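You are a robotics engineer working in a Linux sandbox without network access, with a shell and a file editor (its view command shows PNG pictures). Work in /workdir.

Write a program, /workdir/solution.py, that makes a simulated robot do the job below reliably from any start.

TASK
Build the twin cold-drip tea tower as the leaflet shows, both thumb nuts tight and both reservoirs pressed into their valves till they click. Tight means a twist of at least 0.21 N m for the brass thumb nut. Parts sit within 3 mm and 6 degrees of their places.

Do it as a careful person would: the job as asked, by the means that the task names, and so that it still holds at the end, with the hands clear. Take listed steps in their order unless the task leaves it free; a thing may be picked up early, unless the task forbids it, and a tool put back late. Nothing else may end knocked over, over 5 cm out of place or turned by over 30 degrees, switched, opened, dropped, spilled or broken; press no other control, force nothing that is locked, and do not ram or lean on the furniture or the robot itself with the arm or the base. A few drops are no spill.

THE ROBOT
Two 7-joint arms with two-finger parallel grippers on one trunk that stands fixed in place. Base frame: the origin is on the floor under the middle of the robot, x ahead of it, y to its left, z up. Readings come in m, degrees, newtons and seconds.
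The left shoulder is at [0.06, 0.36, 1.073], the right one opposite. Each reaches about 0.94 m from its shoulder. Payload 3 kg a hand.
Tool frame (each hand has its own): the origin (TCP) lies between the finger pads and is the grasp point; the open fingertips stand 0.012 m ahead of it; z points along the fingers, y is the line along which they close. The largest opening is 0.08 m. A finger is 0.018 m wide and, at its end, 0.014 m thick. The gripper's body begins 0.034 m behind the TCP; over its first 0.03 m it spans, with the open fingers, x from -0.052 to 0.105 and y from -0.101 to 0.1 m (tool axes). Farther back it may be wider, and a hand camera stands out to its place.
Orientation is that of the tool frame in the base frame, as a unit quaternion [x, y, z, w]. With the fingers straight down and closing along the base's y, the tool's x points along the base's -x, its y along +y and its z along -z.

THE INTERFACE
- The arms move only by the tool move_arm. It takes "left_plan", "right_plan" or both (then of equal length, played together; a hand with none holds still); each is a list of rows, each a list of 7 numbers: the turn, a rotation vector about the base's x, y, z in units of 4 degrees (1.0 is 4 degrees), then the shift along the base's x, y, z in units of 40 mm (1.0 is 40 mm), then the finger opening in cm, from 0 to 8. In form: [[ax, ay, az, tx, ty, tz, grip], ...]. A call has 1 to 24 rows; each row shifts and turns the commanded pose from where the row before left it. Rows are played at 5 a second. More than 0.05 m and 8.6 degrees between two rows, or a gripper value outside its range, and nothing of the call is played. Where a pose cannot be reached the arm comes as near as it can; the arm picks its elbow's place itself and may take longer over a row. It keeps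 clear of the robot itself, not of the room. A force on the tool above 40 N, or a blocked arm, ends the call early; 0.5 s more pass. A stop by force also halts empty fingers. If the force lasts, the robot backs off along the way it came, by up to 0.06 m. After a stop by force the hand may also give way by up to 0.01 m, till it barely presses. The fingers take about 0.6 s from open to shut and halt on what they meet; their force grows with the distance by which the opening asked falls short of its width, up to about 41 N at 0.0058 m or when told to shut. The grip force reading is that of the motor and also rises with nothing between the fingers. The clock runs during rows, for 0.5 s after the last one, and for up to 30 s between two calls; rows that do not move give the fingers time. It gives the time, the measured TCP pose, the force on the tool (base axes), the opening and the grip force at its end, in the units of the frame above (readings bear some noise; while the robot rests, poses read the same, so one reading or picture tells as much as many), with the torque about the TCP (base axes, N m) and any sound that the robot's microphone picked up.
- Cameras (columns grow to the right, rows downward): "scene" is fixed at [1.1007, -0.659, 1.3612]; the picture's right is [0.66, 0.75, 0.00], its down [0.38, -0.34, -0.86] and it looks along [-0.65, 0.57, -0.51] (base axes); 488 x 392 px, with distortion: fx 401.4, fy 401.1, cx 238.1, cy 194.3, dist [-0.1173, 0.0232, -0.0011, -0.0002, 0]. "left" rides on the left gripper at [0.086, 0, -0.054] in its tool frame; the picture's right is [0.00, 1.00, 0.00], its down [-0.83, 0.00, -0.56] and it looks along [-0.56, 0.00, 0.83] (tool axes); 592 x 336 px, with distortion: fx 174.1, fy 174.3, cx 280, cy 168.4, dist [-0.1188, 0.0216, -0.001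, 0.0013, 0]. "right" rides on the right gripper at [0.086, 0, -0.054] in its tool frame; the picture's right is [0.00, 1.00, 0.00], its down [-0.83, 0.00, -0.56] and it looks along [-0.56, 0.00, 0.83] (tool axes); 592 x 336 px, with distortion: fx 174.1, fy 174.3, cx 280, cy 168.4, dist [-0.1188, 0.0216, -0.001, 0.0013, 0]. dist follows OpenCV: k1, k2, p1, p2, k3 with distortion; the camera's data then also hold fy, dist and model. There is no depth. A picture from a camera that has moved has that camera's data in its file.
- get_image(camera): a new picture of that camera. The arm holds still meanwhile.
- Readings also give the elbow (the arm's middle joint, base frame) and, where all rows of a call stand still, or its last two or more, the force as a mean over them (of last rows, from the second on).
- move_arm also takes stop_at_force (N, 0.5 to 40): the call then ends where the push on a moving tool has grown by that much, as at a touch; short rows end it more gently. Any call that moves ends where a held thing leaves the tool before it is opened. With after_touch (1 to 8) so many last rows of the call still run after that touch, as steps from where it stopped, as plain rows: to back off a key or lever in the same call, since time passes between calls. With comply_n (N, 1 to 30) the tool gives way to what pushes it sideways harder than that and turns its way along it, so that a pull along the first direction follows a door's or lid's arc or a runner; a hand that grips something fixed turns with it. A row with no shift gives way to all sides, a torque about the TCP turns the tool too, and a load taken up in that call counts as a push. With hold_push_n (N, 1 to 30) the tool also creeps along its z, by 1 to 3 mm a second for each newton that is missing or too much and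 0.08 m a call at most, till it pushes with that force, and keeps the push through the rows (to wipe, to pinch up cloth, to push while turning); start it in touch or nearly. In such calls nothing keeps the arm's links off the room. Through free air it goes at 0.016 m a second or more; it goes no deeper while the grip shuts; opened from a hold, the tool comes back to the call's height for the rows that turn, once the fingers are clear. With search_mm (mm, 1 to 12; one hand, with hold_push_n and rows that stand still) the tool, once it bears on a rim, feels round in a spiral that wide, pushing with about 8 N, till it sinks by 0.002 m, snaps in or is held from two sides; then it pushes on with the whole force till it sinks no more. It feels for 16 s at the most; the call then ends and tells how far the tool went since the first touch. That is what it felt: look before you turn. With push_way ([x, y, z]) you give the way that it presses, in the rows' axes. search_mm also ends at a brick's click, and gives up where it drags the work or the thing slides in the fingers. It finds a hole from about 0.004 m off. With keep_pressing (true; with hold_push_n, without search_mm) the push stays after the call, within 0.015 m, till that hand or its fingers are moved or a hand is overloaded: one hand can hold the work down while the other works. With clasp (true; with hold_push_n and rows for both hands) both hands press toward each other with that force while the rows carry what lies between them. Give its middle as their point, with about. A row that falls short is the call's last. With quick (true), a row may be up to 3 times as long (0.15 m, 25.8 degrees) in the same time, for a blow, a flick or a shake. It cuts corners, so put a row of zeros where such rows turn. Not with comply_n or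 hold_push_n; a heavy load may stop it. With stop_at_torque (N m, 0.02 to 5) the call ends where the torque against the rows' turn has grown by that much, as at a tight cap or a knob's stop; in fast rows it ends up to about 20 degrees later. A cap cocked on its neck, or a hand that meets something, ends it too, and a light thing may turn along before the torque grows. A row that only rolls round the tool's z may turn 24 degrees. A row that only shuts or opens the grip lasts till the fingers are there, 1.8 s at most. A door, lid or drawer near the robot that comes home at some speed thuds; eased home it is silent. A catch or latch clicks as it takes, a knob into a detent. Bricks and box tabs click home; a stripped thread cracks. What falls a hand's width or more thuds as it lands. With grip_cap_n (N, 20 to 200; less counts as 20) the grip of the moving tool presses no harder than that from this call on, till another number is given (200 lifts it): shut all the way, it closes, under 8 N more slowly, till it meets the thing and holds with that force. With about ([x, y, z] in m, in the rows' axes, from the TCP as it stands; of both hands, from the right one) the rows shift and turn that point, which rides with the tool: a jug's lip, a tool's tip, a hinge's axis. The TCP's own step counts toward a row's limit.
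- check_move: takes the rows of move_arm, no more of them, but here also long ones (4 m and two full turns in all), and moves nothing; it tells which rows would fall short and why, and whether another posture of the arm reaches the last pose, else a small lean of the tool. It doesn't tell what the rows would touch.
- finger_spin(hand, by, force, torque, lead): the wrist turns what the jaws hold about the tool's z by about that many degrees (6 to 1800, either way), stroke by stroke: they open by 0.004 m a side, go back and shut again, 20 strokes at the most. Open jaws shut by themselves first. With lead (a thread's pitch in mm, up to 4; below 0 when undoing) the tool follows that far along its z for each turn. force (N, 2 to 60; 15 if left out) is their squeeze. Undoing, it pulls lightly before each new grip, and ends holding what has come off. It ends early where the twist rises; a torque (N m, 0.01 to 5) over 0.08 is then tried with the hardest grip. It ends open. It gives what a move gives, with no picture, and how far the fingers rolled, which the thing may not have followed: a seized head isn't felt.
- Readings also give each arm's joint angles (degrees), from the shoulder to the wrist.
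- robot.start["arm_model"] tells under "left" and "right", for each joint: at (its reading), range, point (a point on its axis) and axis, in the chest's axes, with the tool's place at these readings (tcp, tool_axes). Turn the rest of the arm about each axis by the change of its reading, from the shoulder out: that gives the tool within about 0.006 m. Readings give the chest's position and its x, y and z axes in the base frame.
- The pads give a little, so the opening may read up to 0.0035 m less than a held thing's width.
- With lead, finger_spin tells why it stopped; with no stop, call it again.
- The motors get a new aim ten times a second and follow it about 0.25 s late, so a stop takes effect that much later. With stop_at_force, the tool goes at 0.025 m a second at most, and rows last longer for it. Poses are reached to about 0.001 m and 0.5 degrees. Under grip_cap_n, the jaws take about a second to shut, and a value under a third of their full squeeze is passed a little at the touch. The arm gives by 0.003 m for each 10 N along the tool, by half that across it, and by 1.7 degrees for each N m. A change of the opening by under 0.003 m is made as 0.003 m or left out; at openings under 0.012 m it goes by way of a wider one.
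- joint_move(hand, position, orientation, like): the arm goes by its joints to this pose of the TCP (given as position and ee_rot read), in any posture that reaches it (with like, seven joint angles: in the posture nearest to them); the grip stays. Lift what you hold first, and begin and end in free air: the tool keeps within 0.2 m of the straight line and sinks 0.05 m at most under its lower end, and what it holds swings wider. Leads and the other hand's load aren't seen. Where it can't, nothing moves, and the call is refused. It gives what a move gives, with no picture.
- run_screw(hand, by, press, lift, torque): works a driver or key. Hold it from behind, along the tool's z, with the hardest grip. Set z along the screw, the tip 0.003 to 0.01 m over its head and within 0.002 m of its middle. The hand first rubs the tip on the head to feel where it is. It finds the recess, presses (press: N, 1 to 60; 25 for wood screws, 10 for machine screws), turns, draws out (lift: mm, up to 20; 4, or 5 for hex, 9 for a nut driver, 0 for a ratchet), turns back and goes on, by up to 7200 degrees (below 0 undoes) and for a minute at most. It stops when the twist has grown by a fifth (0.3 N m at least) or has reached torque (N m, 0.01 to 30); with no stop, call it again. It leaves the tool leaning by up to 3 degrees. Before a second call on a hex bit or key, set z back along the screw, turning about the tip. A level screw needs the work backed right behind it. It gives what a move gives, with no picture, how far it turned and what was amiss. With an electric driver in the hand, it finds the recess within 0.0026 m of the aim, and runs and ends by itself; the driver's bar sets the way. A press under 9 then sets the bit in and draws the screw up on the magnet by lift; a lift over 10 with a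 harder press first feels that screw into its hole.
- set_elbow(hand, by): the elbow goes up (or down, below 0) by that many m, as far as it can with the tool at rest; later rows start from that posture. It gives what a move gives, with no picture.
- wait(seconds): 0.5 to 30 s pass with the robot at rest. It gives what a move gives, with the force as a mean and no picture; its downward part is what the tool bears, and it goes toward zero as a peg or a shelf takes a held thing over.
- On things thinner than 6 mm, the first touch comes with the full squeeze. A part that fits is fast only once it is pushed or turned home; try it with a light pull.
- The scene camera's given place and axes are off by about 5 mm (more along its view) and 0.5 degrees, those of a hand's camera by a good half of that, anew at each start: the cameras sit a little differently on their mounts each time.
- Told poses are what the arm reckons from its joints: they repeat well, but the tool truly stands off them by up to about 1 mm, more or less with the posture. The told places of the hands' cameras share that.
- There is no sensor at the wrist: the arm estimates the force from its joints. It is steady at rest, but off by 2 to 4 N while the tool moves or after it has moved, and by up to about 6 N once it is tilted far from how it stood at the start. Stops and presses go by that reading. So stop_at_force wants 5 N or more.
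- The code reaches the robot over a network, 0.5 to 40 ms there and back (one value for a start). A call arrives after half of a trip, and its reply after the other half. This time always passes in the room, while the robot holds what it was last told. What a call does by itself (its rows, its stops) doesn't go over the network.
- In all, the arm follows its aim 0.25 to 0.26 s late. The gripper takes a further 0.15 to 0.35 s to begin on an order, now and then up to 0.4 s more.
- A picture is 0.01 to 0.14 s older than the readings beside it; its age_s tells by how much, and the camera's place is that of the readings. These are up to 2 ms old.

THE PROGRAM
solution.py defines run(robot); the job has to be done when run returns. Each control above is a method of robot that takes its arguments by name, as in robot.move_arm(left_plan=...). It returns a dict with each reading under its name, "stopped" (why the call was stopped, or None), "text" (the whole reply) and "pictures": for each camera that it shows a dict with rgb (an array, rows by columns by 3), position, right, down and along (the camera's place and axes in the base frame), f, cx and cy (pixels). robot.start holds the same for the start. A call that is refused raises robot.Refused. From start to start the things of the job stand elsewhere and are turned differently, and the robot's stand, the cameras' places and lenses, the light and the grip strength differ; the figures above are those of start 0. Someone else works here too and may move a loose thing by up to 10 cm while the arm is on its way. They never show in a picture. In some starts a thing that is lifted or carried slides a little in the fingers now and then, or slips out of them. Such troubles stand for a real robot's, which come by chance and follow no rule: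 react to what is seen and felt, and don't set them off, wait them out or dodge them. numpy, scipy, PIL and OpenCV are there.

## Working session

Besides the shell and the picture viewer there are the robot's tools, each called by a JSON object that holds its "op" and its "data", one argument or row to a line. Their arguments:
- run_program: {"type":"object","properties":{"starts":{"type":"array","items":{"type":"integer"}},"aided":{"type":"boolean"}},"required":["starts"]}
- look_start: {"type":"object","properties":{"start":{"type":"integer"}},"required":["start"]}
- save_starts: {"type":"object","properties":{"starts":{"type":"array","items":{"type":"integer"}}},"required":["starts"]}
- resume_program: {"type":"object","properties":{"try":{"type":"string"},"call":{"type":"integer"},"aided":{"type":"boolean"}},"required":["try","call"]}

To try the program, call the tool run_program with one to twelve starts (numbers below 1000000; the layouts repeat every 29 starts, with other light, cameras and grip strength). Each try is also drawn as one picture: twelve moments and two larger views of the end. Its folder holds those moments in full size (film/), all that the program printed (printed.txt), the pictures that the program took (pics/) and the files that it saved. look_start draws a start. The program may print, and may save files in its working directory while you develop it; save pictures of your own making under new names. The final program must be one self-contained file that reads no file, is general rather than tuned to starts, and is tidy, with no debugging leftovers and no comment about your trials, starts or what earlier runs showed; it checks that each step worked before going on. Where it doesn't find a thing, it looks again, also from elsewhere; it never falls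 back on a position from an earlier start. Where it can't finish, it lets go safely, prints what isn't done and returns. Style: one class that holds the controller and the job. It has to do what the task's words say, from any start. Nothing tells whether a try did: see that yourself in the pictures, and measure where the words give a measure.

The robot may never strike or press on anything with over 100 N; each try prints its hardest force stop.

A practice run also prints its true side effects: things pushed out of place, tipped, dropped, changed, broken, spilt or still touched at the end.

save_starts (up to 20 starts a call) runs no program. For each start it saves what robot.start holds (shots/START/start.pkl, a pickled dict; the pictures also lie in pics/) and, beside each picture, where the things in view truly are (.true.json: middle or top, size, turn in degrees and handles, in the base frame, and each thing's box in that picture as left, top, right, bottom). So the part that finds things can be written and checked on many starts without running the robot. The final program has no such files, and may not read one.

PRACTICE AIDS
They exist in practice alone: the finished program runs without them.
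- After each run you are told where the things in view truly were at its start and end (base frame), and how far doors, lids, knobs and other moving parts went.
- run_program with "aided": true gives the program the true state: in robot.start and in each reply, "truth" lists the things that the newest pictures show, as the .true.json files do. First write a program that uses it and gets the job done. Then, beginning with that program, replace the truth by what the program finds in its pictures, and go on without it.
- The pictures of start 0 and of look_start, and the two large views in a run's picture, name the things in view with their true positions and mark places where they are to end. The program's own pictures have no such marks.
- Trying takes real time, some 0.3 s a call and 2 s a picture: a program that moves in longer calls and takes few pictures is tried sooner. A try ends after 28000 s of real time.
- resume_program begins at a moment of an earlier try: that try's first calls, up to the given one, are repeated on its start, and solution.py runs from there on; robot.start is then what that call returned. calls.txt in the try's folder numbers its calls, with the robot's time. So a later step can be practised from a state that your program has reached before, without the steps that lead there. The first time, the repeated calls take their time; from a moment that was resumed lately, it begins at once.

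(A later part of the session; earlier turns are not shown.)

View /workdir/v/a.png

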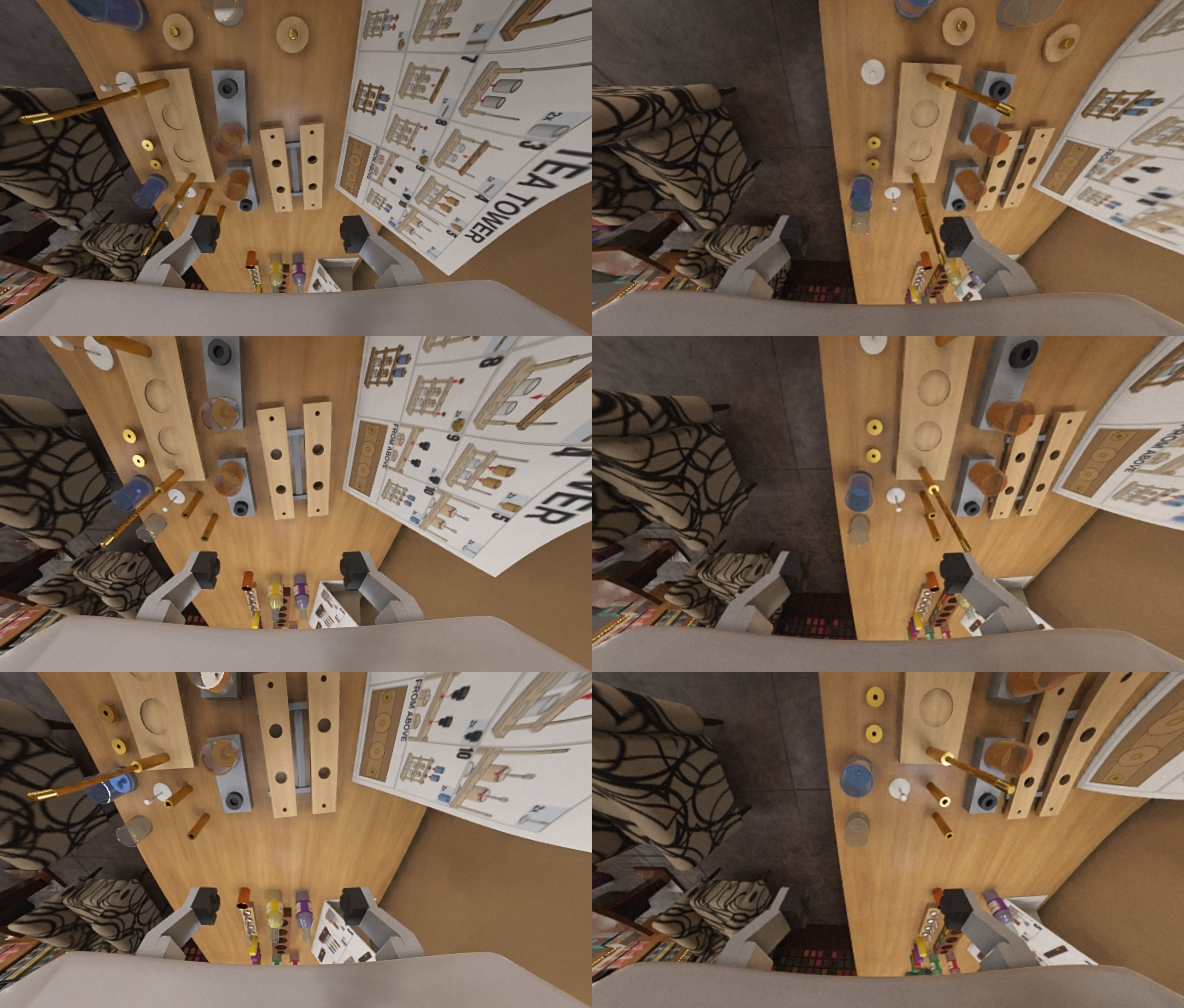

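```bash
cd /workdir; df -h . | tail -1; ls runs/009_start0/pics | head -12; cat runs/009_start0/pics/$(ls runs/009_start0/pics | grep json | sed -n 5p); echo; grep -n "stop\|STOP" runs/006_start0/printed.txt runs/005_start0/printed.txt runs/008_start58/printed.txt | cut -c1-260 | head -40; du -sh runs
```

```text
/dev/vda        252G  2.0G   80G   3% /
000_left.json
000_left.png
000_right.json
000_right.png
000_scene.json
000_scene.png
003_left.json
003_left.png
004_right.json
004_right.png
006_left.json
006_left.png
{"position": [0.295, -0.1893, 1.1242], "right": [0.0003, 1.0, -0.0007], "down": [0.826, 0.0001, 0.5637], "along": [0.5637, -0.0007, -0.826], "f": 174.1, "cx": 280.0, "cy": 168.4, "fy": 174.3, "dist": [-0.1188, 0.0216, -0.001, 0.0013, 0], "model": "radial", "age_s": 0.037}
runs/006_start0/printed.txt:1: t 6.2 p [0.4493, -0.16, 1.3203] rv [ 46.9 -46.8  80.9] F [-1.4, -3.9, 2.1] M [0.02, -0.29, -0.13] w 0.0799 gf 0.0 stop None 
runs/006_start0/printed.txt:2: t 19.6 p [0.4996, 0.1196, 1.2002] rv [ -0.1   0.1 -89.8] F [0.1, 2.5, 3.6] M [-0.34, 0.14, -0.03] w 0.0601 gf 0.0 stop None 
runs/006_start0/printed.txt:3: t 21.9 p [0.4996, 0.1196, 1.2002] rv [ -0.1   0.1 -89.8] F [0.0, 2.4, 3.6] M [-0.33, 0.13, -0.03] w 0.04 gf 0.2 stop None 
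runs/006_start0/printed.txt:4: t 24.0 p [0.4996, 0.1196, 1.2002] rv [ -0.1   0.1 -89.8] F [0.2, 2.5, 3.7] M [-0.35, 0.14, -0.03] w 0.0202 gf 0.0 stop None 
runs/006_start0/printed.txt:5: t 25.9 p [0.4996, 0.1196, 1.2002] rv [ -0.1   0.1 -89.8] F [0.1, 2.4, 3.6] M [-0.34, 0.13, -0.03] w 0.0 gf 32.2 stop None 
runs/006_start0/printed.txt:6:lid t 34.2 p [0.3329, 0.0647, 0.7674] rv [  0.2   0.1 -69.9] F [-1.1, -0.7, 1.6] M [0.15, 0.04, -0.03] w 0.04 gf 0.1 stop None 
runs/006_start0/printed.txt:7:lid t 37.0 p [0.3328, 0.0646, 0.7675] rv [  0.2   0.1 -69.9] F [-1.0, -0.8, 1.6] M [0.16, 0.07, -0.03] w 0.0151 gf 18.4 stop None 
runs/006_start0/printed.txt:8:lid t 43.2 p [0.4993, 0.119, 1.2001] rv [  0.1   0.1 -89.8] F [-0.5, 1.3, 1.3] M [-0.02, -0.06, 0.05] w 0.0151 gf 17.8 stop None 
runs/006_start0/printed.txt:9: t 45.0 p [0.4991, 0.0594, 1.2437] rv [ 58.5 -58.2  75.6] F [-1.9, -4.7, 4.5] M [-0.35, -0.2, -0.19] w 0.0799 gf 0.1 stop None 
runs/006_start0/printed.txt:10:lid t 54.9 p [0.3329, 0.0644, 0.7687] rv [  0.2  -0.2 -70.2] F [0.2, -0.1, 2.0] M [0.12, 0.16, 0.11] w 0.0151 gf 18.5 stop None 
runs/006_start0/printed.txt:11:brew t 64.7 p [0.5296, 0.0498, 0.8226] rv [  0.1  -0.1 -89.8] F [-0.8, 1.9, 3.3] M [-0.02, -0.04, 0.11] w 0.0799 gf 0.0 stop None 
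runs/006_start0/printed.txt:12:brew t 67.4 p [0.53, 0.0499, 0.8223] rv [  0.1  -0.1 -89.8] F [-1.7, 2.3, 3.1] M [-0.12, -0.05, 0.13] w 0.0536 gf 20.4 stop None 
runs/006_start0/printed.txt:13:brew t 72.0 p [0.5002, 0.1195, 1.2002] rv [  0.1  -0.1 -90.2] F [1.0, 2.6, 0.5] M [-0.15, 0.15, -0.06] w 0.0536 gf 19.8 stop None 
runs/006_start0/printed.txt:14: t 73.8 p [0.4998, 0.0596, 1.2139] rv [ 58.3 -58.   75.5] F [-2.3, -4.6, 2.2] M [-0.14, -0.25, -0.27] w 0.0799 gf 0.1 stop None 
runs/006_start0/printed.txt:15:brew t 82.4 p [0.5301, 0.0503, 0.8231] rv [ -0.5  -0.1 -90.2] F [2.2, 0.4, 2.3] M [0.03, 0.38, 0.15] w 0.0536 gf 20.5 stop None 
runs/006_start0/printed.txt:16:res t 91.6 p [0.3087, -0.0565, 0.8122] rv [ -0.1  -0.1 -10.1] F [-0.9, 2.7, 1.6] M [-0.14, -0.05, 0.12] w 0.0799 gf 0.1 stop None 
runs/006_start0/printed.txt:17:res t 94.1 p [0.309, -0.0563, 0.8122] rv [ -0.1  -0.1 -10.1] F [-0.3, 2.1, 1.4] M [-0.18, 0.03, 0.2] w 0.0554 gf 19.8 stop None 
runs/006_start0/printed.txt:18:res t 100.0 p [0.5003, 0.1204, 1.2008] rv [  0.   -0.1 -89.8] F [0.9, -0.1, 2.4] M [-0.02, 0.21, 0.11] w 0.0554 gf 19.8 stop None 
runs/006_start0/printed.txt:19: t 101.9 p [0.5002, 0.0596, 1.2138] rv [ 57.7 -58.1  75.8] F [-1.1, -4.3, 3.5] M [-0.32, -0.16, -0.14] w 0.0799 gf 0.1 stop None 
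runs/006_start0/printed.txt:20:res t 112.2 p [0.3088, -0.0555, 0.8126] rv [  0.2   0.2 -10.2] F [-0.3, 1.2, 2.0] M [-0.17, 0.1, 0.02] w 0.0554 gf 19.8 stop stopped in row 10 (left hand): the force on the tool changed by as much as was asked; the commanded pose
runs/006_start0/printed.txt:21:valve t 120.6 p [0.4401, 0.0489, 0.7904] rv [  0.1  -0.1 -30. ] F [-1.4, 1.3, 4.5] M [-0.04, -0.06, -0.1] w 0.0497 gf 0.1 stop None 
runs/006_start0/printed.txt:22:valve t 122.9 p [0.4401, 0.0487, 0.7903] rv [ -0.3   0.  -30. ] F [-1.1, 1.0, 4.5] M [-0.07, 0.01, -0.11] w 0.0335 gf 20.0 stop None 
runs/006_start0/printed.txt:23:valve t 128.5 p [0.5001, 0.1199, 1.2] rv [ -0.1  -0.3 -90. ] F [0.0, 0.6, 2.6] M [-0.13, 0.06, 0.02] w 0.0335 gf 20.5 stop None 
runs/006_start0/printed.txt:24: t 130.2 p [0.4993, 0.0592, 1.2387] rv [ 58.2 -58.2  75.8] F [-2.7, -3.7, 3.9] M [-0.35, -0.15, -0.28] w 0.0799 gf 0.1 stop None 
runs/006_start0/printed.txt:25:valve t 139.7 p [0.4403, 0.0479, 0.7917] rv [  0.2  -0.1 -30.3] F [0.8, 2.1, 2.8] M [-0.16, -0.01, 0.08] w 0.0335 gf 20.4 stop None 
runs/005_start0/printed.txt:1: t 5.8 p [0.3495, -0.2001, 1.0495] rv [-0.1 -0.1  0. ] F [-0.1, -1.4, 0.2] M [0.19, -0.02, -0.13] w 0.0799 gf 0.1 stop None 
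runs/005_start0/printed.txt:2: t 7.1 p [0.3498, -0.0498, 1.0502] rv [-0.2  0.   0. ] F [-2.1, -3.2, -1.2] M [0.23, -0.22, -0.05] w 0.0799 gf 0.1 stop None 
runs/005_start0/printed.txt:3: t 8.4 p [0.3502, 0.1001, 1.0503] rv [0.  0.5 0. ] F [-0.7, -1.1, -0.4] M [0.13, -0.05, -0.08] w 0.0799 gf 0.1 stop None 
runs/005_start0/printed.txt:4: t 10.0 p [0.5209, 0.0996, 1.0497] rv [0.5 0.1 0. ] F [-1.4, -2.2, -0.4] M [0.03, -0.23, -0.18] w 0.0799 gf 0.0 stop None 
runs/005_start0/printed.txt:5: t 11.3 p [0.519, -0.0605, 1.0501] rv [ 0.2 -0.6  0.2] F [-2.5, -2.2, -1.0] M [0.02, -0.27, -0.13] w 0.0799 gf 0.1 stop None 
runs/005_start0/printed.txt:6: t 12.6 p [0.5206, -0.1993, 1.0503] rv [-0.3  0.  -0.2] F [-1.3, -0.3, 0.6] M [0.01, -0.08, -0.02] w 0.0799 gf 0.2 stop None 
runs/005_start0/printed.txt:7: t 14.3 p [0.7006, -0.2002, 1.0491] rv [-0.2  0.3 -0.1] F [-1.7, -1.4, -0.4] M [-0.01, -0.21, -0.1] w 0.0799 gf 0.0 stop None 
runs/005_start0/printed.txt:8: t 15.6 p [0.7001, -0.0505, 1.0508] rv [ 0.1 -0.1  0. ] F [-2.9, -0.4, 1.2] M [0.03, -0.31, -0.07] w 0.0799 gf 0.0 stop None 
runs/005_start0/printed.txt:9: t 16.9 p [0.6799, 0.0794, 1.0501] rv [ 0.2 -0.1  0. ] F [-1.0, -3.0, 0.5] M [0.24, -0.16, -0.02] w 0.0799 gf 0.0 stop None 
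runs/005_start0/printed.txt:10: t 21.6 p [0.3504, -0.2209, 0.9301] rv [ 15.2 -15.5  89. ] F [-1.0, -2.6, 1.6] M [0.03, -0.12, -0.04] w 0.0799 gf 0.1 stop None 
runs/005_start0/printed.txt:11: t 22.5 p [0.4306, -0.2195, 0.9299] rv [ 16.  -15.2  89. ] F [-2.2, -2.0, 1.9] M [0.08, -0.27, -0.17] w 0.0799 gf 0.0 stop None 
runs/005_start0/printed.txt:12: t 23.4 p [0.5096, -0.2201, 0.9299] rv [ 16.  -15.6  89. ] F [-0.8, -0.9, 0.7] M [0.0, -0.21, -0.14] w 0.0799 gf 0.1 stop None 
runs/005_start0/printed.txt:13: t 24.7 p [0.5998, -0.2198, 0.9306] rv [ 15.5 -16.   88.7] F [-0.7, -0.5, 0.9] M [-0.07, -0.2, -0.04] w 0.0799 gf 0.0 stop None 
runs/005_start0/printed.txt:14: t 25.8 p [0.7003, -0.2202, 0.9298] rv [ 15.5 -15.7  89.3] F [-2.2, -0.8, 0.6] M [0.05, -0.32, -0.25] w 0.0799 gf 0.0 stop None 
runs/005_start0/printed.txt:15: t 27.3 p [0.6999, -0.27, 0.8301] rv [ 35.2 -35.   85. ] F [-2.1, -2.3, 0.4] M [0.15, -0.33, -0.22] w 0.0799 gf 0.3 stop None 
550M	runs
```

```bash
cd /workdir; sed -n 20p runs/006_start0/printed.txt; sed -n '/^def run/,$p' runs/006_start0/solution.py; grep -n "STOP" runs/008_start58/printed.txt
```

```text
res t 112.2 p [0.3088, -0.0555, 0.8126] rv [  0.2   0.2 -10.2] F [-0.3, 1.2, 2.0] M [-0.17, 0.1, 0.02] w 0.0554 gf 19.8 stop stopped in row 10 (left hand): the force on the tool changed by as much as was asked; the commanded pose now lies on the row's line, as far along as the tool got 
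def run(robot):
    d=Dev(robot)
    L,R='left','right'
    d.go(R,[0.47,-0.28,1.2]); d.go(L,[0.5,0.12,1.2])
    d.go(R,[0.45,-0.16,1.32],ori(90,-60)); d.show(R)
    for yaw in (0,-45,-90,-135,-180):
        d.go(L,[0.5,0.12,1.2],ori(yaw),hold=1); d.pic(R,'hand'); 
    d.go(L,[0.5,0.12,1.2],ori(-90))
    for g in (6,4,2,0):
        d.go(L,g=g,hold=4); d.show(L); d.pic(L,'fing')
    d.go(L,g=8,hold=3)
    def show(xy,z,yaw,op,name,bot):
        d.go(L,[xy[0],xy[1],1.08],ori(yaw),g=op)
        d.go(L,[xy[0],xy[1],z+0.05],ori(yaw),hold=1); d.pic(L,name+' pre')
        d.go(L,[xy[0],xy[1],z],ori(yaw),step=0.02); d.show(L,name)
        d.go(L,g=0,hold=3,grip_cap_n=20); d.show(L,name); d.pic(L,name+' grasp')
        d.go(L,[xy[0],xy[1],z+0.05],ori(yaw),step=0.01)
        d.go(L,[xy[0],xy[1],1.1],ori(yaw))
        d.go(L,[0.5,0.12,1.2],ori(-90)); d.show(L,name); d.pic(L,name+' held')
        d.go(R,[0.5,0.12-0.135+0.074,1.2-bot+0.069],ori(90,-75),hold=1); d.show(R); d.pic(R,name+' side')
        d.go(R,[0.5,0.12-0.135+0.074,1.2-bot+0.02],ori(90,-75),hold=1); d.pic(R,name+' under')
        d.go(R,[0.5,-0.12,1.22],ori(90,-75))
        d.go(L,[xy[0],xy[1],1.1],ori(yaw))
        d.go(L,[xy[0],xy[1],z+0.05],ori(yaw),hold=1); d.pic(L,name+' back')
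        d.go(L,[xy[0],xy[1],z+0.001],ori(yaw),step=0.005,stop_at_force=8); d.show(L,name)
        d.go(L,g=op,hold=3)
        d.go(L,[xy[0],xy[1],1.08],ori(yaw))
    d.go(R,[0.5,-0.12,1.22],ori(90,-75))
    show((0.333,0.064),0.768,-70,4,'lid',0.025)
    show((0.53,0.05),0.822,-90,8,'brew',0.055)
    show((0.308,-0.056),0.812,-10,8,'res',0.055)
    show((0.44,0.048),0.79,-30,5,'valve',0.03)
    d.save()
49:STOP stopped in row 5 (left hand): the arm was blocked (forearm on something outside); the commanded pose is now the measured one
```

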